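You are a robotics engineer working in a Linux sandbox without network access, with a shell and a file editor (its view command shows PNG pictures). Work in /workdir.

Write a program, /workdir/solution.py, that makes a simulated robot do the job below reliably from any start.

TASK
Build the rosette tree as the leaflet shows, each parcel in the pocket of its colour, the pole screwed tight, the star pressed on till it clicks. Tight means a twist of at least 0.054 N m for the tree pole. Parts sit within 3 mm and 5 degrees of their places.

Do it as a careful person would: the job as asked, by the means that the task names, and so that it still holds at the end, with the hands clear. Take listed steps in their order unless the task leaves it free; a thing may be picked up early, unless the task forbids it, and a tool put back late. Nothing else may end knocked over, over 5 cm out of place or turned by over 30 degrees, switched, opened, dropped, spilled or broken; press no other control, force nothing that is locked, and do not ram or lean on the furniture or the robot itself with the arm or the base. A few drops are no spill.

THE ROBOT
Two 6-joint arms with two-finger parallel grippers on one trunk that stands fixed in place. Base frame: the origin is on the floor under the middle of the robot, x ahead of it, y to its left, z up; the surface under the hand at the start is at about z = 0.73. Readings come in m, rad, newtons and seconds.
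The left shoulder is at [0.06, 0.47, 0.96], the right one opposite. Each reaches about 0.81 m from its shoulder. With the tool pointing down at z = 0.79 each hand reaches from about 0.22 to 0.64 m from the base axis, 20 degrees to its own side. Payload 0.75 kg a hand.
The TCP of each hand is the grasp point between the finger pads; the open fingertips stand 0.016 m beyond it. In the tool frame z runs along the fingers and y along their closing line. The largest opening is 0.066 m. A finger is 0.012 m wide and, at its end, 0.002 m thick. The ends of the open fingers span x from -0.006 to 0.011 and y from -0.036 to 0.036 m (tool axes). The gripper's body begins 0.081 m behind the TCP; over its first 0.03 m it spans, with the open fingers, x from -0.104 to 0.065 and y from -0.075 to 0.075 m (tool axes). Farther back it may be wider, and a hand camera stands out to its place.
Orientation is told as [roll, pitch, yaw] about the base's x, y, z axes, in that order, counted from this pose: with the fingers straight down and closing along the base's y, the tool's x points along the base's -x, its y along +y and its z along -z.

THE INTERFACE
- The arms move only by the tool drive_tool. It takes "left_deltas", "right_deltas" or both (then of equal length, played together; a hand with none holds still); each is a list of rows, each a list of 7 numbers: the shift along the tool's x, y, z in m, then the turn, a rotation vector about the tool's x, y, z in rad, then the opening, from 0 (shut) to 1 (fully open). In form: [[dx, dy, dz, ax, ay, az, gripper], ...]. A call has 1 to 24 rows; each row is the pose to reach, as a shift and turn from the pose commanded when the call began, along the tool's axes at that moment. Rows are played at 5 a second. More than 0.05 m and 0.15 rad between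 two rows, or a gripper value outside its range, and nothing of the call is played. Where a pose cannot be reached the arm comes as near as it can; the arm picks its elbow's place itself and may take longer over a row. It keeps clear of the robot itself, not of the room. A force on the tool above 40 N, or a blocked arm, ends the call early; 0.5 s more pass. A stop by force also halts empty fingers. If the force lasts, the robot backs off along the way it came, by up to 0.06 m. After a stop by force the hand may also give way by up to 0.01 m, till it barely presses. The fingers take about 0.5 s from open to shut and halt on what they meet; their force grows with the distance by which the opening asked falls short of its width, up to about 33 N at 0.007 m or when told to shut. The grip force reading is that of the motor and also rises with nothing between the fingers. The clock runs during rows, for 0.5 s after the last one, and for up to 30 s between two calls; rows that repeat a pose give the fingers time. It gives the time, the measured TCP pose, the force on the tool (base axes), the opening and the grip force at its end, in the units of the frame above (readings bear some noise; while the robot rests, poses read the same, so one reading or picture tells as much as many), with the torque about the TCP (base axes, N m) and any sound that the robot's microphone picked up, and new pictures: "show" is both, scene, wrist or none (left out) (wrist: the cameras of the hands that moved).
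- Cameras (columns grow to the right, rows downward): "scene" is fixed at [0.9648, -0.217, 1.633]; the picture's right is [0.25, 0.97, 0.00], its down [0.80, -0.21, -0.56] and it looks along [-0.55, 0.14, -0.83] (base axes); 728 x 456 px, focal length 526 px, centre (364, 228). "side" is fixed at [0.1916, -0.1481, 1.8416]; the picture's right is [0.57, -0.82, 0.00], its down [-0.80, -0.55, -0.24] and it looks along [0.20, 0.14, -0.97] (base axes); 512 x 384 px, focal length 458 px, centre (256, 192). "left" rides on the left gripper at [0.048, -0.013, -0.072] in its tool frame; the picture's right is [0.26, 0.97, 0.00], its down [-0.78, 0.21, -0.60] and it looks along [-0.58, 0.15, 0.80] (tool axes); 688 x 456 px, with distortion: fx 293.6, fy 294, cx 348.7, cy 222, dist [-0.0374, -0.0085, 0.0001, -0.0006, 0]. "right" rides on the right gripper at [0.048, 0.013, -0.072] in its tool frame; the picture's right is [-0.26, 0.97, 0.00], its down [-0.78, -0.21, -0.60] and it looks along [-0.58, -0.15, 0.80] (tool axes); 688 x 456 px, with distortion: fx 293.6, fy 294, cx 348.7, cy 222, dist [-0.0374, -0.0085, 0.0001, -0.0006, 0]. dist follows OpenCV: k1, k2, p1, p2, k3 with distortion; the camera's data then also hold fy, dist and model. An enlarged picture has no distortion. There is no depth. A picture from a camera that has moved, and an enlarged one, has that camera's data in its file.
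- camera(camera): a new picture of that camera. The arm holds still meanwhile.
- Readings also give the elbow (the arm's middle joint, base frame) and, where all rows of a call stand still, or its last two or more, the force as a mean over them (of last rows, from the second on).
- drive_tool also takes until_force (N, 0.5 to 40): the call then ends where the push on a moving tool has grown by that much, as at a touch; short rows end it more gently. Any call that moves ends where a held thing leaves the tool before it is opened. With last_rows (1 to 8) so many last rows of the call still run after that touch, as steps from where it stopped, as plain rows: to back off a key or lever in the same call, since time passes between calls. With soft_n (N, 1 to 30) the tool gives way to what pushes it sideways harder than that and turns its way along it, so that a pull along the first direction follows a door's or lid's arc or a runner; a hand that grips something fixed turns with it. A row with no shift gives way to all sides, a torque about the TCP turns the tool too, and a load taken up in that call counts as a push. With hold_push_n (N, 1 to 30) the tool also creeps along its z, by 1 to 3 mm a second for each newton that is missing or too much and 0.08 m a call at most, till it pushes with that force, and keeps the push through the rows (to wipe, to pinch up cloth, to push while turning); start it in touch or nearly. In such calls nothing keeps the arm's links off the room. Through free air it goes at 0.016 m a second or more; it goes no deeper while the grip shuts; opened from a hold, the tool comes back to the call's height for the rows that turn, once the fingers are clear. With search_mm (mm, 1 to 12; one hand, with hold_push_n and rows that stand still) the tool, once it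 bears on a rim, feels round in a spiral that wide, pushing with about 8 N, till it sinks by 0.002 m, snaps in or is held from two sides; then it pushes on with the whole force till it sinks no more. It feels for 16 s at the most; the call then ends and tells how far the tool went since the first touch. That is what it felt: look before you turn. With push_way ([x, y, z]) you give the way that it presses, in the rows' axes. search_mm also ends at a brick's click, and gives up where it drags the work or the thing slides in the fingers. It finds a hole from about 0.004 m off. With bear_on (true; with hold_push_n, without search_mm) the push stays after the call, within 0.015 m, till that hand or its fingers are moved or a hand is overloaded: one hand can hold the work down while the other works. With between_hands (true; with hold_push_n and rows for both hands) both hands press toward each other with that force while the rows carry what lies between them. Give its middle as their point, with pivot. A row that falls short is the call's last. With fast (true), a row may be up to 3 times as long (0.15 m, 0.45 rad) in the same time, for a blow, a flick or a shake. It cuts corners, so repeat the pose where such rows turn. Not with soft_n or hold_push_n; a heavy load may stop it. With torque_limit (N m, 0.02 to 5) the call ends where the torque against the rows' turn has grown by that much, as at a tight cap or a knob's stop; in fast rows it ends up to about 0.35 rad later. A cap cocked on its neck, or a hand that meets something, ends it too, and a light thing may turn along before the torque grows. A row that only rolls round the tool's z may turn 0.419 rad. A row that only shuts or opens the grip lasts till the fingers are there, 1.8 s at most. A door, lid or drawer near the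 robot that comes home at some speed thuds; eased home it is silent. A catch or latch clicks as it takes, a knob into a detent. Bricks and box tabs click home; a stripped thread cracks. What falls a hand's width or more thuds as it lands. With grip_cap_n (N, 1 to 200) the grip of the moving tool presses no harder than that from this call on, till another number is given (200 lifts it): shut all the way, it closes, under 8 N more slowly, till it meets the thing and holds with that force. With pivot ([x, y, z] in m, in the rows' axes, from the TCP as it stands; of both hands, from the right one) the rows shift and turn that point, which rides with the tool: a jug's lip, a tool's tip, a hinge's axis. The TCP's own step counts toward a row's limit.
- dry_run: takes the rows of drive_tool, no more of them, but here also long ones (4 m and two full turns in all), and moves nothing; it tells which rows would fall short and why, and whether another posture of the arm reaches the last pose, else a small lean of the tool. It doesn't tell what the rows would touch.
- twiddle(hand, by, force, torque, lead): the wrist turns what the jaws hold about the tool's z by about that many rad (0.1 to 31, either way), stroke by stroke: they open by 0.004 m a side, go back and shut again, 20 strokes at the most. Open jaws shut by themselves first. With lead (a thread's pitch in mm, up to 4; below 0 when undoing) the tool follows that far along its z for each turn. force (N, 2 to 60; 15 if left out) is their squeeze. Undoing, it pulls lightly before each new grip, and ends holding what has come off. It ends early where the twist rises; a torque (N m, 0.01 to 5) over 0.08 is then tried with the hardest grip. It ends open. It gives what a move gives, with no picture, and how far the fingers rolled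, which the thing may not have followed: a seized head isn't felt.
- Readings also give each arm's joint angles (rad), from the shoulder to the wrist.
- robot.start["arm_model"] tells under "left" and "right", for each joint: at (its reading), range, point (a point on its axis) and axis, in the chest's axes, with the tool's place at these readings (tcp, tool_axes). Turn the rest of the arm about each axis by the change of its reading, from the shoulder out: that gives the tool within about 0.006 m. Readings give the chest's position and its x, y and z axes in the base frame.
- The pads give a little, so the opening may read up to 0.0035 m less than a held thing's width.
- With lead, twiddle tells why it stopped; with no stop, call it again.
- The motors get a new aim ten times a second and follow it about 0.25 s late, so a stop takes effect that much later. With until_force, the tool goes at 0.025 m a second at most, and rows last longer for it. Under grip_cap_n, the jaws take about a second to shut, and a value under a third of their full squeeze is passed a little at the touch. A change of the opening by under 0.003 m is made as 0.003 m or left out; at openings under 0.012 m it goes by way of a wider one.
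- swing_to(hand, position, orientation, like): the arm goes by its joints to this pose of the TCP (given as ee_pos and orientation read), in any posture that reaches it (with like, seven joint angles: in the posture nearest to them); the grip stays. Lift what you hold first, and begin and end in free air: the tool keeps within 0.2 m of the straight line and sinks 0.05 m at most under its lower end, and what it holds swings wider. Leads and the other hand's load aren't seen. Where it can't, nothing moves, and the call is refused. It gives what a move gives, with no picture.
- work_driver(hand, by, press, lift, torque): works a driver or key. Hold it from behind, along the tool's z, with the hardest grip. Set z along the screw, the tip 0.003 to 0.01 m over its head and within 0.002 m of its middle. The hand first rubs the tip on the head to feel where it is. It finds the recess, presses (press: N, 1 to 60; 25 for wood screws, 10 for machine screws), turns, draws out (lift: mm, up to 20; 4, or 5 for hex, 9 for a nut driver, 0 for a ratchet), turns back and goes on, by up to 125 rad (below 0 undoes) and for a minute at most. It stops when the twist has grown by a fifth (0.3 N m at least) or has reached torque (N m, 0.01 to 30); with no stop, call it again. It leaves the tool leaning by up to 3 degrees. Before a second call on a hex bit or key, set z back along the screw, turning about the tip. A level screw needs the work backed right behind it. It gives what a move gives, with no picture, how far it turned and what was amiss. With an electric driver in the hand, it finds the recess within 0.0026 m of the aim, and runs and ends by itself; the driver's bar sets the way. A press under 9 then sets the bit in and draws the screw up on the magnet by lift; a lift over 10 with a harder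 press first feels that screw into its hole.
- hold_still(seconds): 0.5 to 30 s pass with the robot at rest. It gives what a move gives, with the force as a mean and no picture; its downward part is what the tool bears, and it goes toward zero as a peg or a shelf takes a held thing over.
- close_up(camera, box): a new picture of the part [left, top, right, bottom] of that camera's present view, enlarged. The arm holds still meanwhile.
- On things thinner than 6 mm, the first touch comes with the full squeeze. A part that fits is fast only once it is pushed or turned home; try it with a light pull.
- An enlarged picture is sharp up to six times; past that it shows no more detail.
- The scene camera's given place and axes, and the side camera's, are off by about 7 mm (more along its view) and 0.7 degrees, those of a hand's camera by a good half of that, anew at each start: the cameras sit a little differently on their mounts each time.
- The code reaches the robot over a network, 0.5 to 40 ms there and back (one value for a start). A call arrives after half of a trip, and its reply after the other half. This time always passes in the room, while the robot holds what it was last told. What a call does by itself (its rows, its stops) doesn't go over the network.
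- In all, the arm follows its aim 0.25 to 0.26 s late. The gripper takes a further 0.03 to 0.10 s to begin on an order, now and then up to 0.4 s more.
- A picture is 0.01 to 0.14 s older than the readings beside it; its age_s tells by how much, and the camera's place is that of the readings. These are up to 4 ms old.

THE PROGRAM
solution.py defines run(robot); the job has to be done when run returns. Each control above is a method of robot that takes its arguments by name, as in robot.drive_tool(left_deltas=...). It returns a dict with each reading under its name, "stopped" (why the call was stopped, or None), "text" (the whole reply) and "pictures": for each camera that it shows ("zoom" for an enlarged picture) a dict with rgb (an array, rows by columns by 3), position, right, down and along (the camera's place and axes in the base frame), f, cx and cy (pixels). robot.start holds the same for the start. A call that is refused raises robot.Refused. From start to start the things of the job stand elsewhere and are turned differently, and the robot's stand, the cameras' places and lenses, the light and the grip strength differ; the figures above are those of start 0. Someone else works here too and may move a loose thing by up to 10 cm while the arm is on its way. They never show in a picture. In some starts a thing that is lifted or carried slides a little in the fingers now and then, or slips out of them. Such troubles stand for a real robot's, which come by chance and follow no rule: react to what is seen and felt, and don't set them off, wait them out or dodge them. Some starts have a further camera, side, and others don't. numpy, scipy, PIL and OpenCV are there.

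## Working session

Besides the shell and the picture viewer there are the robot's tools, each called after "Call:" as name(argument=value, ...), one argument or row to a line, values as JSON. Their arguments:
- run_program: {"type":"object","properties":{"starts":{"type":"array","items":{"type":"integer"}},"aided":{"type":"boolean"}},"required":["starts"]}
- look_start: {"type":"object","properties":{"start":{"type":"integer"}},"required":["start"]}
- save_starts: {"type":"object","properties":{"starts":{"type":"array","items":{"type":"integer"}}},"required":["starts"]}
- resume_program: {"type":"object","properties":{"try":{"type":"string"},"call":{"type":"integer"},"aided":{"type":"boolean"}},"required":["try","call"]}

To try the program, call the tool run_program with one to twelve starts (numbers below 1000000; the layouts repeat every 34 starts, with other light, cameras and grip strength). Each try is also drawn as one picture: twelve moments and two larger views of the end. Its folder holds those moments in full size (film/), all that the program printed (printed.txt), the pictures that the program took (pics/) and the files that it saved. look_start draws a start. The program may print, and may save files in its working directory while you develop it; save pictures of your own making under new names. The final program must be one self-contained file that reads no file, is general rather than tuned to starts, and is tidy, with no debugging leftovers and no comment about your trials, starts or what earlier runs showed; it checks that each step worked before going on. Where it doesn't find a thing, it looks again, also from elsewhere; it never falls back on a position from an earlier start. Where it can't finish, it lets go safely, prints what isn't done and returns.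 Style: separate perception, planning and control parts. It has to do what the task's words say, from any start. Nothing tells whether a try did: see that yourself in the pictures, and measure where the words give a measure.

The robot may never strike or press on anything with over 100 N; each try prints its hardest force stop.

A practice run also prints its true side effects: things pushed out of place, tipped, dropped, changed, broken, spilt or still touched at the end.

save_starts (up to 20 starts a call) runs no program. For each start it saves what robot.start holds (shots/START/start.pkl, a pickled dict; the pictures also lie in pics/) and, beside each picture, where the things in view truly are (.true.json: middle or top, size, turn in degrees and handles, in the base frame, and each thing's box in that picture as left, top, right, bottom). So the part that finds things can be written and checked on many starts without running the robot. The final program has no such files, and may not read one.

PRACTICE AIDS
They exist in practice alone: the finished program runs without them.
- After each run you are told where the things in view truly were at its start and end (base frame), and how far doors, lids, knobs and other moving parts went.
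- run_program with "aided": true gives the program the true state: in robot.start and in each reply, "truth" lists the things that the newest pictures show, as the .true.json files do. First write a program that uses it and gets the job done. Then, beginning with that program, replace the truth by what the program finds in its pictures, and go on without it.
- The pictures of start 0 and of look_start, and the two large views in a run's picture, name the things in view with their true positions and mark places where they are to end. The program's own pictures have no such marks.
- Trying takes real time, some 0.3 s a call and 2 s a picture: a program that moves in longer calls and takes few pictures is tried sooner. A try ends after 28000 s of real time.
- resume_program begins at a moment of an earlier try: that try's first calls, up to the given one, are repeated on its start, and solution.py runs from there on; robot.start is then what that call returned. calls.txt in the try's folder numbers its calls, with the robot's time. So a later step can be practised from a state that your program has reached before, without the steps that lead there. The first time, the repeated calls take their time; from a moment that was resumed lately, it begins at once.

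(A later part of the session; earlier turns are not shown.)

```bash
cd /workdir && cat src/65_build.py
```

```text
# =============================================================================================
# Control: building the tree
# =============================================================================================

class Builder(Crew):
    """Puts the parts in their places.

    attempts:   how often the held part may still be brought to its seat before it is taken anew
    brought:    the part that was last brought to its seat and is not yet known to be there
    unfastened: the pole or the star that is set on but not yet fast, with its run
    rescues:    how many parts may still be shifted ahead of time
    reseatings: how often the star may still be taken off again to be set straight
    """

    SETBACKS, STEPS, ATTEMPTS = 16, 240, 5

    def __init__(self, robot):
        super().__init__(robot)
        self.attempts, self.brought, self.unfastened, self.rescues, self.reseatings = 0, None, None, 4, 2

    # ----- checks

    def check_base(self, view, screens):
        scene = self.scene
        fit = gauge(BASE, [view], scene.base, [0.002] * 3 + [0.004, 0.004, 0.02], 0.007, scene.others() + screens)
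        if fit.support < 0.35:
            raise Trouble("the base is not where it was seen")
        scene.move_base(fit.pose)

    def check_seated(self, part, views, seat):
        """Counts a part as placed if pictures show it in its seat."""
        part.pose, part.spread = seat, [0.002, 0.002, 0.002, 0.05, 0.05, 0.1]
        self.check_lying(part, views, 0.006)
        tilted = part.kind == "parcel" and angle_between(part.pose.R[:, 2], seat.R[:, 2]) > 0.08
        if tilted or abs(part.pose.p[2] - seat.p[2]) > (0.004 if part.kind == "parcel" else 0.0065):
            part.pose = part.pose if part.kind == "parcel" else None
            raise Trouble(f"the {part.name} does not sit in its place")
        part.pose, part.placed, self.brought = Pose(seat.R, self.scene.seat(part).p), True, None

    def inspect(self, part, pose):
        """Close pictures from two sides of where a part may be, by whichever arm can take them."""
        middle, screens = pose.apply(part.solid.middle), self.scene.others(part)
        for arm in self.arms.values():
            with contextlib.suppress(Trouble):
                self.park(arm.mate)
                arm.grip(FULL_OPENING)
                room, tools = self.planner.room(arm), poses_facing(arm, middle)
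                stops = vantages(arm, room, tools, None, [(part.solid, pose)], screens)
                return self.watch(arm, stops, middle, part.sight + 0.012)
        raise Trouble("no arm finds a place to look from")

    def post_watcher(self, run, tools, targets, screens=()):
        """The two postures, the lower one last, in which the free hand sees some targets and is clear of a run."""
        watcher = run.arm.mate
        watcher.grip(FULL_OPENING)
        room = self.planner.room(watcher, [shape for q in run.joints for shape in arm_blocks(run.arm, q)])
        screens = [*self.scene.others(self.scene.pole), *run.arm.hand, *screens]
        stops = vantages(watcher, room, tools, None, targets, screens)
        return sorted(stops, key=lambda q: -watcher.links.forward(q).p[2])

    def adopt(self, arm, seen):
        """Takes over the held part's tilt as the other hand saw it; gives the shift from that hand's world to this."""
        held = arm.pose @ arm.hold
        held = held.turned(seen.R @ held.R.T, arm.pose.apply(PADS))
        arm.hold = arm.pose.inverse() @ held
        return held.apply(arm.part.tip) - seen.apply(arm.part.tip)

    # ----- the parcels

    def seat_parcel(self, arm, run):
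        """Measures the parcel against its pocket and lowers it in."""
        scene, part = self.scene, arm.part
        pocket = scene.base.inverse() @ run.poses[3] @ arm.hold

        def tool(height):
            return scene.base @ pocket.shifted((POCKET_DEPTH + height) * UP) @ arm.hold.inverse()

        def check_upright():
            if angle_between((arm.pose @ arm.hold).R[:, 2], UP) > 0.1:
                raise Trouble(f"the {part.name} has tipped in the hand")

        self.travel(arm, run.joints[0])
        self.check_held(arm)
        check_upright()
        arm.line(tool(0.007), pace=0.6)
        self.check_base(self.check_held(arm, 0.045), [(part.solid, arm.pose @ arm.hold)])
        tip = arm.hold.apply(part.tip)
        arm.home_in(tool(0.002), tip)
        for height in (-0.0005, -0.003, -0.006):
            arm.edge_to(tool(height), tip, scene.base.p[2])
        self.check_held(arm)
        if (scene.base.inverse() @ arm.pose @ arm.hold).apply(part.tip)[2] > -0.0035:
            raise Trouble(f"the {part.name} does not go into its pocket")
        view = self.let_go(arm, run.opening, run.poses[-1].p - run.poses[-2].p)
        self.check_seated(part, [view], scene.base @ pocket)

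    # ----- the pole

    def watch_foot(self, run):
        """Has the free hand look at the pole's foot from two sides and stay there; gives the pictures."""
        base, watcher = self.scene.base, run.arm.mate
        stops = self.post_watcher(run, poses_facing(watcher, base.p + 0.01 * UP), [(POLE_HEEL, base)])
        return self.watch(watcher, stops, base.p + 0.02 * UP, 0.05)

    def check_hanging_pole(self, arm, run):
        """Has the free hand measure the held pole against the base."""
        scene, foot = self.scene, Pose(None, -POLE_LENGTH * UP)
        arm.relax()
        views = self.watch_foot(run)
        held = arm.pose @ arm.hold
        views = [anchored_on_base(view, scene, [(POLE, held)]) for view in views]
        screens = [*scene.others(), (BASE, scene.base)]
        fit = gauge_crosswise(POLE_FOOT, views, held @ foot, [0.004] * 3 + [0.05, 0.05, 0.001], 0.012, screens)
        if fit.support < 0.5:
            raise Trouble("the pole's foot is not in sight")
        shift = self.adopt(arm, fit.pose @ foot.inverse())
        arm.hold = arm.pose.inverse() @ (arm.pose @ arm.hold).shifted(-shift[2] * UP)
        scene.move_base(scene.base.shifted(shift * [1, 1, 0]))

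    def pole_gap(self, watcher):
        """How high the foot of the pole stands over the base."""
        scene = self.scene
        view = anchored_on_base(watcher.look(scene.base.p + 0.02 * UP, 0.05), scene)
        return gauge_gap(view, scene.base, scene.others(scene.pole) + view.screens)

    def seat_pole(self, arm, run):
        """Sets the pole's stud into the base while the other hand watches, and screws it tight."""
        scene, pole = self.scene, arm.part
        upright = scene.base.inverse() @ run.poses[1] @ arm.hold

        def tool(gap):
            return scene.base @ upright.shifted(gap * UP) @ arm.hold.inverse()

        self.travel(arm, run.joints[0])
        with contextlib.suppress(Askew):
            self.check_held(arm)
        arm.line(tool(STUD_LENGTH + 0.012), pace=0.6)
        self.check_hanging_pole(arm, run)
        tip = arm.hold.apply(pole.tip)
        arm.line(tool(STUD_LENGTH + 0.007), pace=0.6)
        arm.home_in(tool(STUD_LENGTH + 0.002), tip, tolerance=0.0005)
        for depth in (0.0005, 0.0025, 0.0045):
            arm.edge_to(tool(STUD_LENGTH - depth), tip, scene.base.p[2])
        with contextlib.suppress(Trouble):
            self.check_hanging_pole(arm, run)
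        x, y, z = (scene.base.inverse() @ arm.pose @ arm.hold).apply(pole.tip)
        if z > -0.0017 or math.hypot(x, y) > 0.004:
            raise Trouble("the pole's stud does not go into the base")
        run.poses[1] = tool(0)
        pole.pose, arm.part, self.unfastened = scene.seat(pole), None, (pole, run)
        self.screw(arm, run)

    def screw(self, arm, run):
        """Turns the pole stroke by stroke until it is down and has been turned well beyond that; then tightens it."""
        scene, pole = self.scene, self.scene.pole
        angle = (len(run.poses) - 2) * 2 * np.pi / pole.turns
        grasp, gap, turned_when_down = scene.base.inverse() @ run.poses[1], np.inf, 0.0

        def turn(goal, sink=0.0):
            """Takes the hand round the pole, to an angle from where the strokes begin."""
            start = arm.pose
            by = goal - rot_log(start.R @ (scene.base @ grasp).R.T)[2]
            shares = np.linspace(0, 1, int(abs(by) / 0.12) + 2)[1:]
            arm.through([start.turned(rot_z(by * share), scene.base.p).shifted(-UP * sink * share) for share in shares])

        for _ in range(int(50 / angle)):
            if arm.opening:
                arm.home_in(scene.base @ grasp, lead=0 * UP, tolerance=0.001)
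                arm.grip(0, rows=5, grip_cap_n=pole.squeeze if gap > 0.0015 else HARDEST_GRIP)
            if arm.width < pole.slimmest:
                pole.pose = self.unfastened = None
                raise Missing("the pole does not stand in the base")
            turn(-angle, 0.001)
            arm.relax()
            arm.grip(run.opening)
            gap = self.pole_gap(arm.mate)
            turned_when_down += angle * (gap < 0.0006)
            if gap < 0.0006 and turned_when_down > 9:
                arm.line(backed_off(arm.pose), pace=0.6)
                return self.tighten()
            turn(0)
        raise Trouble("the pole does not screw down")

    def reach_round_pole(self, run):
        """Brings a hand's open fingers round the standing pole; gives the pole's top as that hand sees it."""
        arm, top = run.arm, self.scene.pole.pose
        arm.grip(run.opening)
        self.travel(arm, run.joints[0])
        view = arm.look(run.poses[1].apply(PADS), 0.05)
        fit = gauge(POLE, [view], top, [0.004, 0.004, 0.0005] + [0.001] * 3, 0.012, arm.mate.hand)
        if fit.support < 0.5:
            raise Trouble("the pole is not where it was seen")
        tool = run.poses[1].shifted(fit.pose.p - top.p)
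        arm.line(tool, pace=0.6)
        arm.home_in(tool, lead=0 * UP, tolerance=0.001)
        return fit.pose.p

    def tighten(self):
        """Turns the pole until the pads of both hands slip, where both can reach it; that doubles one hand's twist."""
        pole, runs = self.scene.pole, self.planner.twin_stroke()
        if runs:
            for arm in self.arms.values():
                self.park(arm)
            centres = {run.arm: self.reach_round_pole(run) for run in runs}
            for arm in centres:
                arm.grip(0, rows=6, grip_cap_n=HARDEST_GRIP)
            arm.turn_with_mate(centres, -min(run.poses[1].gap(run.poses[-2])[1] for run in runs))
            twist = PAD_FRICTION * pole.radius * sum(arm.squeeze for arm in centres if arm.width > pole.slimmest)
            for run in runs:
                run.arm.grip(run.opening)
            for arm in centres:
                arm.line(backed_off(arm.pose), pace=0.6)
            if twist < SAFE_TWIST:
                raise Trouble("the hands have no firm hold of the pole")
        pole.placed, self.unfastened = True, None

    # ----- what goes onto the pole

    def gauge_from_aside(self, arm, views):
        """The pose of the held part in pictures of the other hand."""
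        part = arm.part
        pose, support = gauge_shown(part, views, arm.pose @ arm.hold, arm.hand, arm.width, self.scene.others(part))
        if support < 0.45:
            raise Askew(f"the {part.name} does not sit well in the hand")
        return pose

    def watch_entry(self, arm, run):
        """Has the free hand measure the held part against the pole's top and stay there.

        Gives the top's pose as the holding arm has to take it, and a means to see the part again from there.
        """
        scene, part, top, watcher = self.scene, arm.part, self.scene.pole.pose, arm.mate
        held, tall = arm.pose @ arm.hold, part.solid.quads[..., 2].max() - part.tip[2]
        middle, radius = top.p + tall / 2 * UP, max(0.04 + tall / 2, part.radius)
        shown, screens = (part.gripped(arm.width, 0), held), [*scene.others(scene.pole), (part.solid, held)]
        tools = poses_facing(watcher, held.apply(part.tip), (1.1, 1.22, 1.34))
        stops = self.post_watcher(run, tools, [(POLE_TOP, top), shown], [shown])
        stops.sort(key=lambda q: abs(unit(watcher.links.forward(q).p - top.p) @ arm.pose.R[:, 1]))
        views = self.watch(watcher, stops, middle + 0.012 * UP, radius)
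        changes = [bearings(view, POLE_TOP, top, 0.4, screens) for view in views]
        views = [view.moved(change) for view, change in zip(views, changes)]
        shift = self.adopt(arm, self.gauge_from_aside(arm, views))
        return top.shifted(shift), lambda: watcher.look(middle - 0.018 * UP, radius).moved(changes[-1].shifted(shift))

    def enter(self, arm, axes, top, look):
        """Works the held part, with some axes, onto the pole's top; each step is checked in a picture from `look`."""
        part, depth, most = arm.part, -0.002, np.array([0.0015, 0.0015, 0.004])

        def tool(depth):
            return Pose(axes, top.apply(-depth * UP - part.tip)) @ arm.hold.inverse()

        arm.line(tool(-0.009), pace=0.6)
        arm.home_in(tool(depth), arm.hold.apply(part.tip))
        for _ in range(16):
            for stride in part.strides:
                arm.edge_to(tool(depth + stride), arm.hold.apply(part.tip), top.p[2])
            arm.relax()
            view, held, pads = look(), arm.pose @ arm.hold, arm.pose.apply(PADS)
            seen, across = self.gauge_from_aside(arm, [view]), sight_axes(view, top.p)[1:]
            slip = across.T @ across @ ((seen @ held.inverse()).apply(pads) - pads)
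            arm.hold = arm.pose.inverse() @ held.shifted(np.clip(slip, -most, most))
            x, y, z = top.inverse().apply((arm.pose @ arm.hold).apply(part.tip))
            depth, off, tilt = max(-z, -0.002), math.hypot(x, y), angle_between(seen.R[:, 2], top.R[:, 2])
            if tilt > 0.35 or off > 0.005:
                break
            if depth > part.entered and tilt < 0.16:
                return
            if off > 0.0008:
                arm.edge_to(tool(depth), arm.hold.apply(part.tip), top.p[2])
        raise Trouble(f"the {part.name} does not go onto the pole")

    def thread(self, arm, run):
        """Sets the held part on the pole's top while the other hand watches, and guides it down to its seat."""
        scene, part, axes = self.scene, arm.part, (run.poses[3] @ arm.hold).R
        arm.sounds.clear()
        hover = Pose(axes, scene.pole.pose.apply(0.028 * UP - part.tip))
        self.travel(arm, arm.links.inverse(hover @ arm.hold.inverse(), run.joints[0]))
        with contextlib.suppress(Askew):
            self.check_held(arm)
        top, look = self.watch_entry(arm, run)
        if angle_between((arm.pose @ arm.hold).R[:, 2], top.R[:, 2]) > 0.16:
            raise Trouble(f"the {part.name} has tipped in the hand")
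        self.enter(arm, axes, top, look)
        seat = Pose(axes, scene.seat(part).p + top.p - scene.pole.pose.p)
        arm.line(seat.shifted(0.0025 * UP) @ arm.hold.inverse(), pace=0.5)
        view = self.let_go(arm, run.opening, run.poses[-1].p - run.poses[-2].p)
        if part.kind != "star":
            return self.check_seated(part, [view], seat)
        part.pose, part.spread = seat.shifted(0.004 * UP), [0.002, 0.002, 0.004, 0.05, 0.05, 0.1]
        self.park(arm.mate)
        self.press_star(part, run)

    def check_star(self, arm, star):
        """Measures the star on the pole. One that sits askew counts as a loose part that is to be taken again."""
        self.check_lying(star, [arm.look(star.pose.p + 0.02 * UP, star.sight)], 0.008)
        turns = [rot_log(star.pose.R @ seat.R.T) for seat in star.alike(self.scene.seat(star))]
        if self.reseatings and np.abs(turns * np.array([0.6, 0.6, 1])).max(1).min() > 0.065:
            self.reseatings -= 1
            raise Trouble("the star sits askew on the pole")

    def press_star(self, star, run):
        """Bears on the star's shoulders, harder and harder, until it clicks."""
        def clicked():
            return any("snap" in sound or "click" in sound for sound in arm.sounds)

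        arm, start, self.unfastened = run.arm, run.arm.pose, None
        if not clicked():
            self.check_star(arm, star)
        self.unfastened = star, run
        pads = [0.0105 * np.sign(-start.R[2, 0]), 0.001, 0.004]
        tool = Pose(start.R, star.pose.apply(0.0365 * UP) - start.R @ pads)
        arm.line(start.shifted(0.04 * UP), pace=0.6)
        arm.grip(0.022)
        arm.line(tool.shifted(0.02 * UP), pace=0.6)
        arm.home_in(tool.shifted(0.002 * UP), lead=0.006 * UP)
        arm.nudge(tool.shifted(-0.001 * UP), floor=np.inf)
        rest = arm.motor
        for force in range(2, 42, 2):
            if clicked() or arm.force[2] > 34:
                break
            arm.press(rest, force)
        arm.relax()
        arm.line(arm.pose.shifted(0.025 * UP), pace=0.6)
        arm.line(backed_off(arm.pose), pace=0.6)
        if not clicked():
            raise Trouble("the star has not clicked")
        star.placed, self.unfastened, self.brought = True, None, None

    # ----- the job

    def run_errand(self, errand):
        self.attempts = 0
        self.take(errand.part, errand.take)
        if errand.spot:
            return self.put_down(self.holder, errand.spot)
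        self.attempts = self.ATTEMPTS * (2 if errand.part.kind == "pole" else 1)

    def deliver(self, arm):
        """Brings the held part to its seat."""
        part, self.attempts = arm.part, self.attempts - 1
        self.park(arm.mate)
        run = self.planner.put(arm, part, self.taken.grasp.firm, arm.hold)
        if not run:
            self.attempts = 0
            raise Trouble(f"the {part.name} cannot be brought on as it is held")
        self.brought = part
        {"parcel": self.seat_parcel, "pole": self.seat_pole}.get(part.kind, self.thread)(arm, run)

    def fasten(self, part, run):
        """Goes back to the pole or the star that is not fast yet."""
        arm = run.arm
        self.park(arm.mate)
        arm.grip(run.opening)
        tool = backed_off(run.poses[1]) if part.kind == "pole" else run.poses[-1]
        self.travel(arm, arm.links.inverse(tool, run.joints[1]))
        if part.kind == "star":
            return self.press_star(part, run)
        self.watch_foot(run)
        arm.line(run.poses[1], pace=0.6)
        self.screw(arm, run)

    def seek_on_tree(self, part):
        """Looks whether a part that was brought has got to its seat after all, or has stuck on the pole's top."""
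        scene = self.scene
        if part.kind not in ("pole", "star"):
            with contextlib.suppress(Trouble):
                seat = scene.seat(part)
                self.check_seated(part, self.inspect(part, seat), seat)
        if scene.pole.placed and not part.pose:
            with contextlib.suppress(Trouble):
                pose, spread = scene.cocked_poses(part)[0]
                views = self.inspect(part, pose)
                part.pose, part.spread = pose, spread
                self.check_lying(part, views, 0.006)

    def recover(self):
        """Gets the hands clear, and free unless they may try again; then seeks what is not known to be somewhere."""
        scene = self.scene
        for arm in self.arms.values():
            self.get_clear(arm)
        if self.holder and self.attempts:
            return
        if self.holder:
            self.brought = None
            self.put_down(self.holder)
        if self.brought and not self.brought.pose:
            self.seek_on_tree(self.brought)
        if not all(part.pose for part in scene.parts):
            self.survey([part for part in scene.loose() if not self.unfastened or part is not self.unfastened[0]])
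            self.rescues = max(self.rescues, 1)

    def step(self):
        """Does the next thing that has to be done."""
        scene = self.scene
        if not scene.base:
            self.first_survey()
            if not all(part.pose for part in scene.parts):
                raise Missing("not all parts have been found")
        elif self.unfastened:
            self.fasten(*self.unfastened)
        elif self.holder:
            self.deliver(self.holder)
        elif self.rescues:
            errand = self.planner.rescue()
            self.rescues = self.rescues - 1 if errand else 0
            if errand:
                self.run_errand(errand)
        elif errand := self.planner.next_errand():
            self.run_errand(errand)
        else:
            for part in scene.due():
                part.pose = None
            raise Missing(f"there is no way to bring the {part.name}")

    def build(self):
        """Works until all is placed or one part has met too many setbacks; gives the last trouble, if any is left."""
        trouble, setbacks = None, collections.Counter()
        for _ in range(self.STEPS):
            left = len(self.scene.loose())
            if not left or setbacks[left] > self.SETBACKS:
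                break
            for arm in self.arms.values() if not setbacks[left] else ():
                arm.visits.clear()
            try:
                if trouble and self.scene.base:
                    self.recover()
                else:
                    self.step()
                trouble = None
            except (Trouble, ValueError, IndexError, cv2.error) as new:
                print(f"Setback: {new}.")
                trouble = new
                setbacks[left] += 1
        return trouble

    def finish(self):
        """Lays down what is still held and takes both hands away."""
        for arm in self.arms.values() if self.scene.base else ():
            with contextlib.suppress(Trouble):
                self.get_clear(arm)
                if arm.part:
                    self.put_down(arm)
            with contextlib.suppress(Trouble):
                self.park(arm)


def run(robot):
    builder = Builder(robot)
    trouble = builder.build()
    builder.finish()
    left = [part.name for part in builder.scene.loose()]
    print(f"Not done ({trouble}); not in place: {', '.join(left)}" if left else "The tree is built.")
```

```bash
cd /workdir && cat src/15_shapes.py src/55_choose.py
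```

```text
# =============================================================================================
# The shapes of the parts and of the hand
# =============================================================================================

class Solid:
    """A surface of quadrilaterals that knows which of its edges a camera sees.

    Each loft is a stack of closed rings, listed so that the outside is on the right when one
    walks along the rings' own way (counter-clockwise) with the next ring overhead. It comes with
    one material per band; bands whose material is None only hide other things.
    """

    def __init__(self, *lofts):
        self.lofts, quads, materials, edges, sides = lofts, [], [], [], []
        for rings, bands in lofts:
            count, first = rings.shape[1], len(quads)
            for k, j in itertools.product(range(len(bands)), range(count)):
                here, after = first + k * count + j, (j + 1) % count
                quads.append([rings[k, j], rings[k, after], rings[k + 1, after], rings[k + 1, j]])
                materials.append(bands[k])
                edges.append([rings[k, after], rings[k + 1, after]])
                sides.append([here, here - j + after])
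                if k:
                    edges.append([rings[k, j], rings[k, after]])
                    sides.append([here, here - count])
        self.quads = np.array(quads)
        self.normals = unit(np.cross(self.quads[:, 2] - self.quads[:, 0], self.quads[:, 3] - self.quads[:, 1]))
        drawn = np.array([m is not None for m in materials])[np.array(sides)].all(1)
        self.edges, self.sides = np.array(edges)[drawn], np.array(sides)[drawn]
        self.sharp = (self.normals[self.sides[:, 0]] * self.normals[self.sides[:, 1]]).sum(1) < 0.8

    @property
    def middle(self):
        return self.edges.mean((0, 1))

    def joined(self, others):
        """This solid together with others, each given with its pose in this one's frame."""
        lofts = [(pose.apply(rings), bands) for other, pose in others for rings, bands in other.lofts]
        return Solid(*self.lofts, *lofts)

    def squashed(self, factor):
        """This solid made narrower along y."""
        return Solid(*((rings * [1, factor, 1], bands) for rings, bands in self.lofts))

    def cloud(self, spacing):
        """Points all over the surface, about `spacing` apart."""
        points = []
        for a, b, c, d in self.quads:
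            u, v = (np.linspace(0, 1, int(np.linalg.norm(spans, axis=1).max() / spacing) + 2)[:, None]
                    for spans in ([b - a, c - d], [d - a, c - b]))
            points.append(((a + u * (b - a)) * (1 - v[:, None]) + (d + u * (c - d)) * v[:, None]).reshape(-1, 3))
        points = np.concatenate(points)
        return points[np.unique(np.round(points / spacing / 0.7), axis=0, return_index=True)[1]]

    def scatter(self, count, rng):
        """Random points of the surface, and the normals there."""
        a, b, c, d = np.moveaxis(self.quads, 1, 0)
        areas = np.linalg.norm(np.cross(c - a, d - b), axis=1)
        which, (u, v) = rng.choice(len(areas), count, p=areas / areas.sum()), rng.random((2, count, 1))
        a, b, c, d = np.moveaxis(self.quads[which], 1, 0)
        return (a + u * (b - a)) * (1 - v) + (d + u * (c - d)) * v, self.normals[which]

    def facing(self, eye):
        return ((eye - self.quads[:, 0]) * self.normals).sum(1) > 0

    def hides(self, points, eye):
        """Which points lie behind this solid, seen from `eye`."""
        front = self.facing(eye)
        quads, normals, rays = self.quads[front] - eye, self.normals[front], points - eye
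        walls = np.cross(np.roll(quads, -1, axis=1), quads)
        within = (rays @ walls.reshape(-1, 3).T).reshape(len(points), len(quads), 4).min(2) >= -1e-14
        return (within & (rays @ normals.T < (quads[:, 0] * normals).sum(1) - 1.5e-4)).any(1)

    def outline(self, eye, spacing):
        """Points and directions along the creases and contours that are seen from `eye`."""
        front = self.facing(eye)[self.sides].sum(1)
        edges = self.edges[(front == 1) | (self.sharp & (front == 2))]
        spans = edges[:, 1] - edges[:, 0]
        ends = np.cumsum(np.linalg.norm(spans, axis=1))
        places = np.arange(spacing / 2, ends[-1], spacing)
        which = np.searchsorted(ends, places)
        along = unit(spans[which])
        points = edges[which, 1] - along * (ends[which] - places)[:, None]
        seen = ~self.hides(points, eye)
        return points[seen], along[seen]


def ring(xy, z):
    return np.c_[xy, np.full(len(xy), z)]


def lathe(profile, bands, count=24):
    """A loft round the z axis through (radius, height) points in millimetres, from the foot up."""
    angles = np.arange(count) * 2 * np.pi / count
    circle = np.c_[np.cos(angles), np.sin(angles)] * 2 / (1 + math.cos(np.pi / count))
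    return np.array([ring(r * circle, z) for r, z in profile]) / 1000, bands


def prism(polygon, profile, bands, centre=(0, 0)):
    """A loft of a polygon through (scale, height) points, in millimetres."""
    return np.array([ring(scale * np.array(polygon) + centre, z) for scale, z in profile]) / 1000, bands


SQUARE = [(0.5, -0.5), (0.5, 0.5), (-0.5, 0.5), (-0.5, -0.5)]
CROSS = [rot_z(k * np.pi / 2)[:2, :2] @ corner
         for k in range(4) for corner in [(13.1, -2.05), (13.1, 2.05), (2.05, 2.05)]]
BORE = [(6.5, 0), (5.55, -0.95)]
POCKETS = [(colour, np.array([0.036 * x, 0.036 * y, -0.008]))
           for colour, x, y in [("blue", 1, 1), ("blue", -1, -1), ("red", 1, -1), ("red", -1, 1)]]
BASE_HEIGHT, POCKET_DEPTH, POLE_LENGTH, STUD_LENGTH = 0.022, 0.008, 0.230, 0.0065

# Each part's frame lies in the middle of its top; the star's at the mouth of its socket.
BEAD = Solid(lathe([(5.55, -9.05), (6.5, -10), (8.8, -10), (10.1, -8.5), (10.8, -6.7), (11, -5), (10.8, -3.3),
                    (10.1, -1.5), (8.8, 0)] + BORE + [(5.55, -9.05)], ["bore"] + ["red"] * 8 + ["bore"] * 2))
TRUNK = Solid(lathe([(0, -50), (13, -50), (13, -0.2), (12.8, 0)] + BORE + [(5.55, -49)], ["brown"] * 4 + ["bore"] * 2))
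POLE = Solid(lathe([(0, -236.5), (3, -236.5), (3, -230), (5, -230), (5, -1.8), (3.2, 0), (0, 0)],
                   ["steel"] * 2 + ["wood"] * 4))
POLE_TOP = Solid(lathe([(5, -30), (5, -1.8), (3.2, 0), (0, 0)], ["wood"] * 3))
POLE_FOOT = Solid(lathe([(0, -6.5), (3, -6.5), (3, 0), (5, 0), (5, 60)], ["steel"] * 2 + ["wood"] * 2))
POLE_ENDS = Solid(lathe([(0, -236.5), (3, -236.5), (3, -230), (5, -230), (5, -220), (5, -10), (5, -1.8), (3.2, 0),
                         (0, 0)], ["steel"] * 2 + ["wood"] * 2 + [None] + ["wood"] * 3))
POLE_HEEL = Solid(lathe([(0, 0), (5, 0), (5, 5)], ["wood"] * 2))
PARCEL = Solid(prism(SQUARE, [(0, -24), (23, -24), (26, -22.45), (26, 0), (0, 0)], ["paper"] * 4),
               prism(CROSS, [(1, -21.5), (1, 0.2), (0, 0.2)], ["ribbon"] * 2))
POST = Solid(lathe([(0, -9), (4, -9), (4, 0), (0, 0)], ["wood"] * 3))
LEAFLET = Solid(prism([(0, -215), (4, -215), (4, 215), (0, 215)], [(1, 0), (1, 330), (0.9, 331)], ["paper"] * 2))


def base_solid(size=120, pocket=27, hole=3.5):
    lofts = [prism(SQUARE, [(size, -8), (size, 0), (size - 1, 0)], ["brown"] * 2),
             lathe([(8, 0), (hole, 0), (hole, -8)], ["brown", "bore"])]
    for colour, floor in POCKETS:
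        rings, bands = prism(SQUARE, [(size / 2, 0), (pocket, 0), (pocket, -8), (0, -8)],
                             ["brown", "brown", colour], 1000 * floor[:2])
        rings[0, :, :2] += np.sign(floor[:2]) * size / 4000 - floor[:2]
        lofts.append((rings, bands))
    return Solid(*lofts)


BASE = base_solid()


def rosette_solid(radius, foot):
    """The hub in the hull of the pleats, which only hides things."""
    hull = [(0, -15), (radius, -foot), (radius, 5.4 - foot), (11.1, -11.7)]
    return Solid(lathe(hull + [(11, -11.6), (11, 0)] + BORE + [(5.55, -14)], [None] * 4 + ["wood"] * 2 + ["bore"] * 2))


def pleated_solid(radius, foot, count, phase):
    """The hub and the zigzag rim of a rosette whose pleats are turned by some share of a pleat."""
    rim = [(radius - 0.2, -foot - 0.1), (radius, -foot), (radius - 0.2, 0.1 - foot)]
    rings, bands = lathe([(10.5, -15.1), *rim, (10.5, -14.9)], [None, "card", "card", None], 2 * count)
    rings[:, ::2, 2] += np.array([3.3, 5.5, 5.5, 5.5, 3.3])[:, None] / 1000
    hub = lathe([(5.55, -15), (11, -15), (11, 0)] + BORE + [(5.55, -15)], [None] + ["wood"] * 2 + ["bore"] * 2)
    return Solid((rings @ rot_z(2 * np.pi * phase / count).T, bands), hub)


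def star_solid():
    angles = np.pi / 2 + np.arange(10) * np.pi / 5
    points = np.c_[np.cos(angles), np.sin(angles)] * np.tile([25, 12.3], 5)[:, None]
    rings, bands = prism(points, [(0, -4), (1, -4), (1, 4), (0, 4)], ["glitter"] * 3, (0, 27))
    socket = lathe([(5.3, 10), (5.3, 1), (6.3, 0), (9.7, 0), (9.7, 16), (0, 16)], ["bore"] * 2 + ["gold"] * 3)
    return Solid((rings[..., [2, 0, 1]], bands), socket)


STAR = star_solid()
PADS = np.array([0.004, 0.0, 0.012])


@functools.lru_cache(64)
def fingers(width):
    """Both fingers at an opening, in the tool's frame."""
    sections = [(-72, -20, 20, 7.5, 29), (-52, -29, 28, 6.8, 28), (-34, -22.5, 17, 5.0, 25), (16.3, -1.6, 8.3, 0, 1.6)]
    rings = np.array([ring([(x1, y0), (x1, y1), (x0, y1), (x0, y0)], z) for z, x0, x1, y0, y1 in sections])
    rings = np.r_[rings, rings[-1:] * 0 + rings[-1].mean(0)] / 1000 + [0, width / 2, 0]
    return Solid(*[(side + [0, 0.001, 0], [None] * 4) for side in (rings, rings[:, ::-1] * [1, -1, 1])])


def slab(outline, y0, y1):
    """A part of the hand: an outline in the tool's x and z, drawn out along y."""
    rings, bands = prism(outline, [(0, y0), (1, y0), (1, y1), (0, y1)], [None] * 3, np.zeros(2))
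    rings[[0, -1], :, :2] = rings[1, :, :2].mean(0)
    return rings[..., [0, 2, 1]], bands


def hand_body(side):
    """The fingers' rail, the motor and wrist, the hand's camera, and the bracket opposite."""
    camera = 13 if side == "right" else -13
    return Solid(slab([(-35, -72), (30, -72), (30, -102), (-35, -102)], -75, 75),
                 slab([(-35, -102), (35, -102), (35, -225), (-35, -225)], -40, 40),
                 slab([(43, -71), (65, -71), (65, -93), (30, -105), (30, -90)], camera - 14, camera + 14),
                 slab([(-35, -95), (-95, -88), (-104, -93), (-113, -115), (-80, -135), (-35, -125)], -35, 35))
# =============================================================================================
# Planning: which hand takes and puts a part, and how
# =============================================================================================

Run = collections.namedtuple("Run", "cost arm grasp opening poses joints")
Run.__doc__ = "A way for the tool through some poses that has been found reachable and free."
Errand = collections.namedtuple("Errand", "cost part take spot")
Errand.__doc__ = "A part to take, and the pose to put it down in, or None if it goes to its seat."

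HOVER, BACK_OFF, WIDE_GAP, NARROW_GAP = 0.06, 0.055, 0.014, 0.008


def cheapest(options):
    return min(filter(None, options), key=lambda option: option.cost, default=None)


def backed_off(tool, distance=BACK_OFF):
    return tool.shifted(-distance * tool.R[:, 2])


def best_run(arm, grasp, candidates, near, apart, gap=WIDE_GAP):
    """The best of some lists of poses. The hand may graze the blocks `near`; those `apart` only at a high cost."""
    rated = [Run(posture_cost(arm.links, joints), arm, grasp, grasp.width + gap, poses, joints)
             for poses in candidates for joints in joint_runs(arm.links, poses)]
    figure, near, apart, best = Figure(arm, grasp.width + gap), Room(near), Room(apart), None
    for run in sorted(rated, key=lambda run: run.cost):
        if run.cost >= min(20, best.cost if best else np.inf):
            break
        least = 0.02
        for balls in map(figure.at, run.joints[::-1]):
            least = min(least, apart.clearance(balls))
            if least < -0.006 or near.clearance(balls) < -0.0025:
                break
        else:
            closeness = ((0.02 - least) / 0.012) ** 4 + 4000 * max(0, 0.001 - least)
            best = cheapest([best, run._replace(cost=run.cost + closeness)])
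    return best


class Planner:
    RELAY_COST, HARD = 4, 12

    def __init__(self, scene, arms):
        self.scene, self.arms = scene, arms

    def room(self, arm, more=()):
        """All that an arm has to keep clear of."""
        scene, other = self.scene, arm.mate
        load = other.part.blocks_at(other.pose @ other.hold) if other.part else []
        return Room([*scene.ground(), *scene.tree(), *scene.things(), *arm_blocks(other, other.q), *load, *more])

    def take(self, arm, part, grasp, lying):
        """The best way to a part that lies, or is to lie, in some pose: from above, or from behind if it towers."""
        scene, tools = self.scene, [pose @ grasp.pose for pose in part.alike(lying)]
        if part.kind in ("pole", "star") and lying.R[2, 2] > 0.7:
            candidates = [[backed_off(tool), tool.shifted(UP * HOVER), tool] for tool in tools]
        else:
            candidates = [[tool.shifted(UP * HOVER * share) for share in (1, 0.35, 0)] for tool in tools]
        corners = lying.apply(part.solid.quads.reshape(-1, 3))
        afloat = np.clip(Room(scene.ground()).distances(corners).min(), -0.01, 0.003)
        near = [(frame.shifted(afloat * UP), shape) for frame, shape in scene.ground()] + part.blocks_at(lying)
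        apart = scene.tree() + scene.things(part)
        best = None
        for gap, cost in [(WIDE_GAP, grasp.cost), (NARROW_GAP, grasp.cost + 2)]:
            if not best or best.cost > cost + 3:
                run = best_run(arm, grasp, candidates, near, apart, gap)
                best = cheapest([best, run and run._replace(cost=run.cost + cost)])
        return best

    def put(self, arm, part, grasp, hold):
        """The best way to bring a part to its seat and to leave it; `hold` is its pose in the tool's frame."""
        scene, seat = self.scene, self.scene.seat(part)
        if part.kind == "pole":
            return self.stroke(arm, grasp, hold)
        rise = 0.04 if part.kind == "parcel" else scene.pole.pose.p[2] - seat.p[2] + part.height + 0.025
        candidates = [[tool.shifted(seat.R[:, 2] * rise * share) for share in (1, 0.6, 0.3, 0)] + [backed_off(tool)]
                      for tool in (pose @ hold.inverse() for pose in part.alike(seat))]
        return best_run(arm, grasp, candidates, scene.ground() + scene.tree(), scene.things(part))

    def arcs(self, hold, count):
        """All clockwise series of so many tool poses round the standing pole."""
        pole = self.scene.pole
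        tools = [pose @ hold.inverse() for pose in pole.alike(self.scene.seat(pole))][::-1] * 2
        return [tools[k:k + count] for k in range(pole.turns)]

    def stroke(self, arm, grasp, hold):
        """The longest good turn of one hand round the standing pole."""
        scene = self.scene
        for count in range(7, 2, -1):
            candidates = [[arc[0].shifted(UP * 0.04), *arc] for arc in self.arcs(hold, count)]
            run = best_run(arm, grasp, candidates, scene.ground(), scene.tree() + scene.things(scene.pole))
            if run and run.cost < 15 - 1.5 * count:
                return run._replace(cost=run.cost + 1.5 * (7 - count))

    def twin_stroke(self):
        """The runs for a short turn of both hands at once round the standing pole; none if there is no room for it."""
        scene, pairs = self.scene, []

        def short_stroke(arm, grasp, count):
            arcs = self.arcs(grasp.pose.inverse(), count)
            candidates = [[backed_off(arc[0]), *arc, backed_off(arc[-1])] for arc in arcs]
            run = best_run(arm, grasp, candidates, scene.ground(), apart)
            return run and run._replace(cost=run.cost + grasp.cost + 5 * (3 - count))

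        for arms, levels in itertools.product(*map(itertools.permutations, (self.arms, scene.pole.twin_grasps))):
            runs, apart = [], scene.tree() + scene.things(scene.pole)
            for arm, grasps in zip(arms, levels):
                if run := cheapest(short_stroke(arm, grasp, count) for grasp in grasps for count in (3, 2)):
                    runs, apart = runs + [run], apart + [shape for q in run.joints for shape in arm_blocks(arm, q)]
            pairs += [runs] * (len(runs) == 2)
        return min(pairs, key=lambda runs: runs[0].cost + runs[1].cost, default=[])

    def seating_costs(self, part):
        """What it costs to seat a part, for each arm and grasp with which that can be done."""
        return {(arm, grasp): run.cost for arm in self.arms for grasp in part.grasps
                if grasp.exact and (run := self.put(arm, part, grasp, grasp.pose.inverse()))}

    def direct(self, part, lying, costs):
        """The best way to take a part so that it can go straight to its seat."""
        best = None
        for (arm, grasp), cost in sorted(costs.items(), key=lambda item: item[1] + item[0][1].cost):
            if not best or cost + grasp.cost < best.cost:
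                take = self.take(arm, part, grasp, lying)
                best = cheapest([best, take and Errand(take.cost + cost, part, take, None)])
        return best

    def spots(self, part):
        """Poses in which a part can lie on free mat before the tree, those with most room first."""
        scene = self.scene
        low, high = scene.mat + np.array([[1], [-1]]) * (0.03 if part.kind == "rosette" else 0.05)
        grid = np.mgrid[low[0]:high[0]:0.015, low[1]:high[1]:0.015].reshape(2, -1).T
        grid = grid[(grid[:, 0] < scene.base.p[0]) & (np.linalg.norm(grid - scene.base.p[:2], axis=1) > 0.13)]
        points = np.c_[grid, np.full(len(grid), scene.mat_top + 0.004)]
        size = np.linalg.norm(part.solid.quads - [0, 0, part.middle], axis=2).max()
        spare = Room(scene.tree() + scene.things(part)).distances(points).min(0) - size
        while spare.max(initial=0) > 0.004:
            point = points[np.minimum(spare, 0.04).argmax()]
            spare[np.linalg.norm(points - point, axis=1) < 0.04] = 0
            yield from (Pose(R, point + UP * (height - 0.004) - R[:, 2] * part.middle)
                        for R, height in part.rests[::4])

    def relay(self, part, costs, limit=np.inf):
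        """The best way to shift a part to a spot from which it can be taken for its seat."""
        takes = [self.take(arm, part, grasp, part.pose) for arm in self.arms for grasp in part.grasps]
        takes, best = sorted(filter(None, takes), key=lambda run: run.cost)[:5], None
        for count, spot in enumerate(self.spots(part) if takes and costs else ()):
            if limit < self.RELAY_COST + takes[0].cost + min(costs.values()) + count / 8:
                break
            onward = self.direct(part, spot, costs)
            for take in takes if onward else ():
                cost = self.RELAY_COST + take.cost + onward.cost
                down = cost < limit and self.take(take.arm, part, take.grasp.firm, spot)
                if down and cost + down.cost - down.grasp.cost < limit:
                    limit = cost + down.cost - down.grasp.cost
                    best = Errand(limit, part, take, spot)
        return best

    def errand(self, wanted):
        """The best errand that brings on a part like the wanted one, or None."""
        parts = [part for part in self.scene.loose() if part.name == wanted.name and part.pose]
        costs = self.seating_costs(wanted)
        best = cheapest(self.direct(part, part.pose, costs) for part in parts)
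        for part in parts if wanted.kind != "pole" else ():
            if not best or best.cost > 2 * self.RELAY_COST:
                best = cheapest([best, self.relay(part, costs, best.cost if best else np.inf)])
        return best

    def clearing(self, wanted, limit):
        """An errand that shifts a part out of the wanted one's way, if the two together cost less than a limit."""
        others = [part for part in self.scene.loose() if part.pose and part is not wanted and part.kind != "pole"]
        for part in sorted(others, key=lambda part: np.linalg.norm(part.centre - wanted.centre))[:4]:
            pose, part.pose = part.pose, None
            freed, part.pose = self.errand(wanted), pose
            costs = {(arm, grasp): 0 for arm in self.arms for grasp in part.grasps if grasp.exact}
            if freed and (errand := self.relay(part, costs, limit - freed.cost)):
                return errand

    def next_errand(self):
        """The best errand for the part that is due, or one that first makes room for it, or None."""
        due = [part for part in self.scene.due() if part.pose]
        errand = self.errand(self.scene.due()[0])
        if errand and errand.cost < self.HARD:
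            return errand
        return next(filter(None, (self.clearing(part, errand.cost if errand else np.inf) for part in due)), errand)

    def rescue(self):
        """An errand that shifts a part now which the growing tree would put out of reach, or None."""
        loose = self.scene.loose()
        poses, hard = [part.pose for part in loose], []
        for wanted in loose:
            errand = self.errand(wanted)
            part = errand.part if errand else next(part for part in self.scene.loose() if part.name == wanted.name)
            if part.pose and part.kind != "pole" and (not errand or errand.cost > self.HARD):
                hard.append((part, self.seating_costs(part), errand.cost - self.RELAY_COST if errand else np.inf))
            part.pose, part.placed = self.scene.seat(part), True
        for part, pose in zip(loose, poses):
            part.pose, part.placed = pose, False
        return next(filter(None, (self.relay(*case) for case in hard)), None)
```

```bash
cd /workdir && cat tmp/h4.sh; ls tmp/h*.py; cat tmp/h4.py 2>/dev/null; cat tmp/dv.py; cat tmp/d3.py; cat tmp/gv.py; cat dev/drops.py
```

```text
(OMP_NUM_THREADS=1 python3 tmp/h4.py 056_start104 056_start107 > tmp/o1.txt 2>&1 &  OMP_NUM_THREADS=1 python3 tmp/h4.py 056_start110 056_start113 > tmp/o2.txt 2>&1; wait); cat tmp/o1.txt tmp/o2.txt
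python3 -c "
exec(open('tmp/pre.py').read()); grid(sum([pickle.load(open('tmp/ims%s.pkl'%k,'rb')) for k in (104,110)],[]),8)"
tmp/h1.py
tmp/h2.py
tmp/h3.py
tmp/h4.py
tmp/hull.py
exec(open('tmp/dv.py').read())
BAD={'104':['little cream rosette'],'107':['little cream rosette','wooden pole'],'110':[],'113':['brown trunk']}
def setup(r):
    b=last_state(r); S=b.scene; F=Finder(S,last_views(r),b.casts,1); S.cup=last_state(r,-2).scene.cup; S.pole.colour='wood'; S.refuted=[]
    for p in S.parts:
        if p.pose and (p.name in BAD[r[-3:]] or p.pose.p[0]>0.8): p.pose=None
    return b,S,F
_lp=Hull.likely_poses; SC=[]
def lp(s,*a):
    SC.clear()
    for x in _lp(s,*a): SC.append('%.2f'%x[0]); yield x
Hull.likely_poses=lp
_po=Finder.polish
def po(s,part,fit): SC.append('was %.2f'%fit.support); return _po(s,part,fit)
Finder.polish=po
if sys.argv[0].endswith('h4.py'):
  ims=[]
  for r in sys.argv[1:]:
    b,S,F=setup(r)
    for p in sorted([S.parts[k] for k in b.drops]+[S.parts[5]]*(r[-3:]=='110'),key=lambda p:-1 if not p.pose else Finder.ORDER.index(p.kind)):
        was,p.pose=p.pose,None
        t=time.time(); f=F.fit_fallen(p)
        print(r[-3:],p.name[:12],np.round(was.apply(p.solid.middle)*1e3).astype(int) if was else '','%.0fs'%(time.time()-t),*SC[:3],SC[-1],*(['sup %.2f'%f.support,np.round(f.pose.apply(p.solid.middle)*1e3).astype(int),'z%.2f'%f.pose.R[2,2]] if f else []),flush=True)
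        if f: ims+= [thumb(f,j,r[-3:]+p.name+' %.2f'%f.support,200) for j in range(1)]
        p.pose=f.pose if f and f.support>p.sure else was
  pickle.dump(ims,open('tmp/ims%s.pkl'%sys.argv[1][-3:],'wb'))
exec(open('tmp/d3.py').read())
def last_state(r,k=-1):
    fs=sorted(glob.glob(rundir(r)+'/state_*.pkl'),key=lambda f:int(f.split('_')[-1][:-4])); return pickle.load(open(fs[k],'rb'))[0]
def last_views(r,k=-1):
    fs=sorted(glob.glob(rundir(r)+'/survey_*.pkl'),key=lambda f:int(f.split('_')[-1][:-4])); V=pickle.load(open(fs[k],'rb'))
    for v in V: v.screens=[(fingers(v.width),v.tool)]
    return V
def marked(F,S,T=None):
    im=np.ascontiguousarray(topimg(T or F.low))
    for p in S.parts:
        if p.pose: c=TopView.cell(p.centre); cv2.circle(im,(int(c[1]),int(c[0])),int(p.radius*1000)+3,(0,255,255),1)
    return im[60:560,250:1100]
if sys.argv[0].endswith('dv.py'):
    ims=[]
    for r in sys.argv[1:]:
        b=last_state(r); F=Finder(b.scene,last_views(r),b.casts,1); ims.append(marked(F,b.scene))
        print(r,[(b.scene.parts[k].name,mm(b.scene.parts[k].centre),'%.2f'%b.scene.parts[k].pose.R[2,2]) if b.scene.parts[k].pose else b.scene.parts[k].name for k in b.drops])
    grid(ims,2)
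exec(open('tmp/gv.py').read())
def state(r,c=None):
    fs=sorted(glob.glob(rundir(r)+'/state_*.pkl'),key=lambda f:int(f.split('_')[-1][:-4]))
    return pickle.load(open(fs[0] if c is None else rundir(r)+f'/state_{c}.pkl','rb'))[0]
def refind(r,c,verbose=()):
    b=state(r); V=pickle.load(open(rundir(r)+f'/survey_{c}.pkl','rb'))
    for v in V: v.screens=[(fingers(v.width),v.tool)]
    S=Scene(); S.leaflet,S.mat,S.base=b.scene.leaflet,b.scene.mat,b.scene.base
    F=Finder(S,V,b.casts,1); F.tried=[]
    bf=globals()['best_fit']
    def spy(solid,views,guesses,*a,**k):
        f=bf(solid,views,guesses,*a,**k); part=sys._getframe(1).f_locals.get('part')
        if part: F.tried.append((part.name,f,guesses[0][0].p))
        return f
    globals()['best_fit']=spy
    try: F.find_parts(S.parts)
    finally: globals()['best_fit']=bf
    return S,F
def topimg(T):
    l=T.light; im=np.dstack([l+T.tint.imag-(T.tint.real+T.tint.imag)/3,l-(T.tint.real+T.tint.imag)/3,l+T.tint.real-(T.tint.real+T.tint.imag)/3])
    return np.clip(170*np.exp(0.7*im),0,255).astype(np.uint8)
if sys.argv[0].endswith('d3.py'):
    ims=[]
    for a in sys.argv[1:]:
        r,c=a.split('@'); S,F=refind(r,c)
        print(a,'missing',[p.name for p in S.parts if not p.pose]); print('  ',' '.join('%s%s:%.2f%s'%(n.split()[0][:3],n.split()[-1][:2],f.support,'' if f.support>0.5 else '@'+mm(f.pose.p)) for n,f,_ in F.tried))
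        for p in S.parts:
            if not p.pose:
                L,least=F.likeness(p); print('  peaks',p.name,[(mm(xy),round(float(L[tuple(TopView.cell(xy))]),2)) for _,xy in F.peaks(L,0.05,4)],least)
        ims.append(topimg(F.low)[50:560,100:1130])
    cv2.imwrite('tmp/a.png',np.vstack(ims))
exec(open('tmp/pre.py').read()); exec(open('dev/harness.py').read())
def rundir(r): return sorted(glob.glob('runs/*'))[-1] if r=='last' else f'runs/{r}' if '_' in str(r) else glob.glob(f'runs/{int(r):03d}_*')[0]
def gauges(r):
    out={}
    with open(rundir(r)+'/gauges.pkl','rb') as f:
        while True:
            try: g=pickle.load(f); out[g['k']]=g
            except EOFError: return out
def thumb(fit,k,label,size=300,crop=True):
    im=draw(fit,k,crop,size); im=(255*(im/255.)**0.7).astype(np.uint8); cv2.putText(im,label,(3,12),0,0.4,(0,255,255)); return im
if sys.argv[0].endswith('gv.py'):
    # usage: gv.py run cols size ks...
    G=gauges(sys.argv[1]); ims=[]
    ks=[k for a in sys.argv[4:] for k in (range(int(a.split('-')[0]),int(a.split('-')[-1])+1) if a[0].isdigit() else [k for k in G if a in G[k]['name']]) if k in G]
    for k in ks:
        f=G[k]['fit']
        for j in range(len(f.views)): ims.append(thumb(f,j,G[k]['name'].replace('check_','')+' %.2f'%f.support,int(sys.argv[3]),not os.environ.get('FULL')))
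    grid(ims,int(sys.argv[2]))
def drop_one(b,part,rng,share=None):
    runs=[b.planner.take(arm,part,g,part.pose) for arm in b.arms.values() for g in part.grasps[::1 if part.kind!='parcel' else 7]]
    run=cheapest(runs)
    if not run: log('no take',part.name); return
    start=part.centre.copy(); b.take(part,run); arm=run.arm; base=b.scene.base
    goal=base.p+UP*(0.06 if part.kind=='parcel' else 0.26 if part.kind!='pole' else 0.05); s=rng.uniform(0.1,0.9) if share is None else share
    here=part.solid.middle*0+[0,0,part.middle]; now=(arm.pose@arm.hold).apply(here); p=now+(goal-now)*s; p[2]=now[2]+(goal[2]-now[2])*min(1,1.3*s)
    for yaw in (0,0.3,-0.3,0.7,-0.7,1.2,-1.2):
        q=arm.links.inverse(arm.pose.turned(rot_z(yaw),now).shifted(p-now),arm.q)
        if q is not None and arm.links.within_limits(q) and b.planner.room(arm).clearance(Figure(arm,arm.width,True).at(q))>0.015: break
    else: q=arm.q
    b.travel(arm,q); at=(arm.pose@arm.hold).apply(here); arm.part=None; arm.grip(FULL_OPENING)
    print('DROP',part.name,mm(start),'->',mm(at)); log('DROP',part.name,mm(at)); return at
def run(robot):
    DEV.robot=robot=Rec(robot); b=DEV.builder=Builder(robot); b.first_survey(); S=b.scene
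    rng=np.random.default_rng(int(abs(S.base.p[0])*1e6)); kinds=lambda k:[p for p in S.parts if p.kind==k and p.pose]
    todo=[*rng.choice(kinds('rosette'),2,replace=False),*rng.choice(kinds('bead'),2,replace=False),rng.choice(kinds('parcel')),*kinds('star'),*kinds('trunk'),S.pole]
    b.drops={}
    for part in todo:
        try: b.drops[S.parts.index(part)]=drop_one(b,part,rng)
        except Trouble as t:
            print('trouble',t)
            for arm in b.arms.values():
                with contextlib.suppress(Trouble): b.get_clear(arm); arm.part=None; arm.grip(FULL_OPENING)
    checkpoint(b); b.survey(S.parts); print('missing',[p.name for p in S.parts if not p.pose]); checkpoint(b)
```

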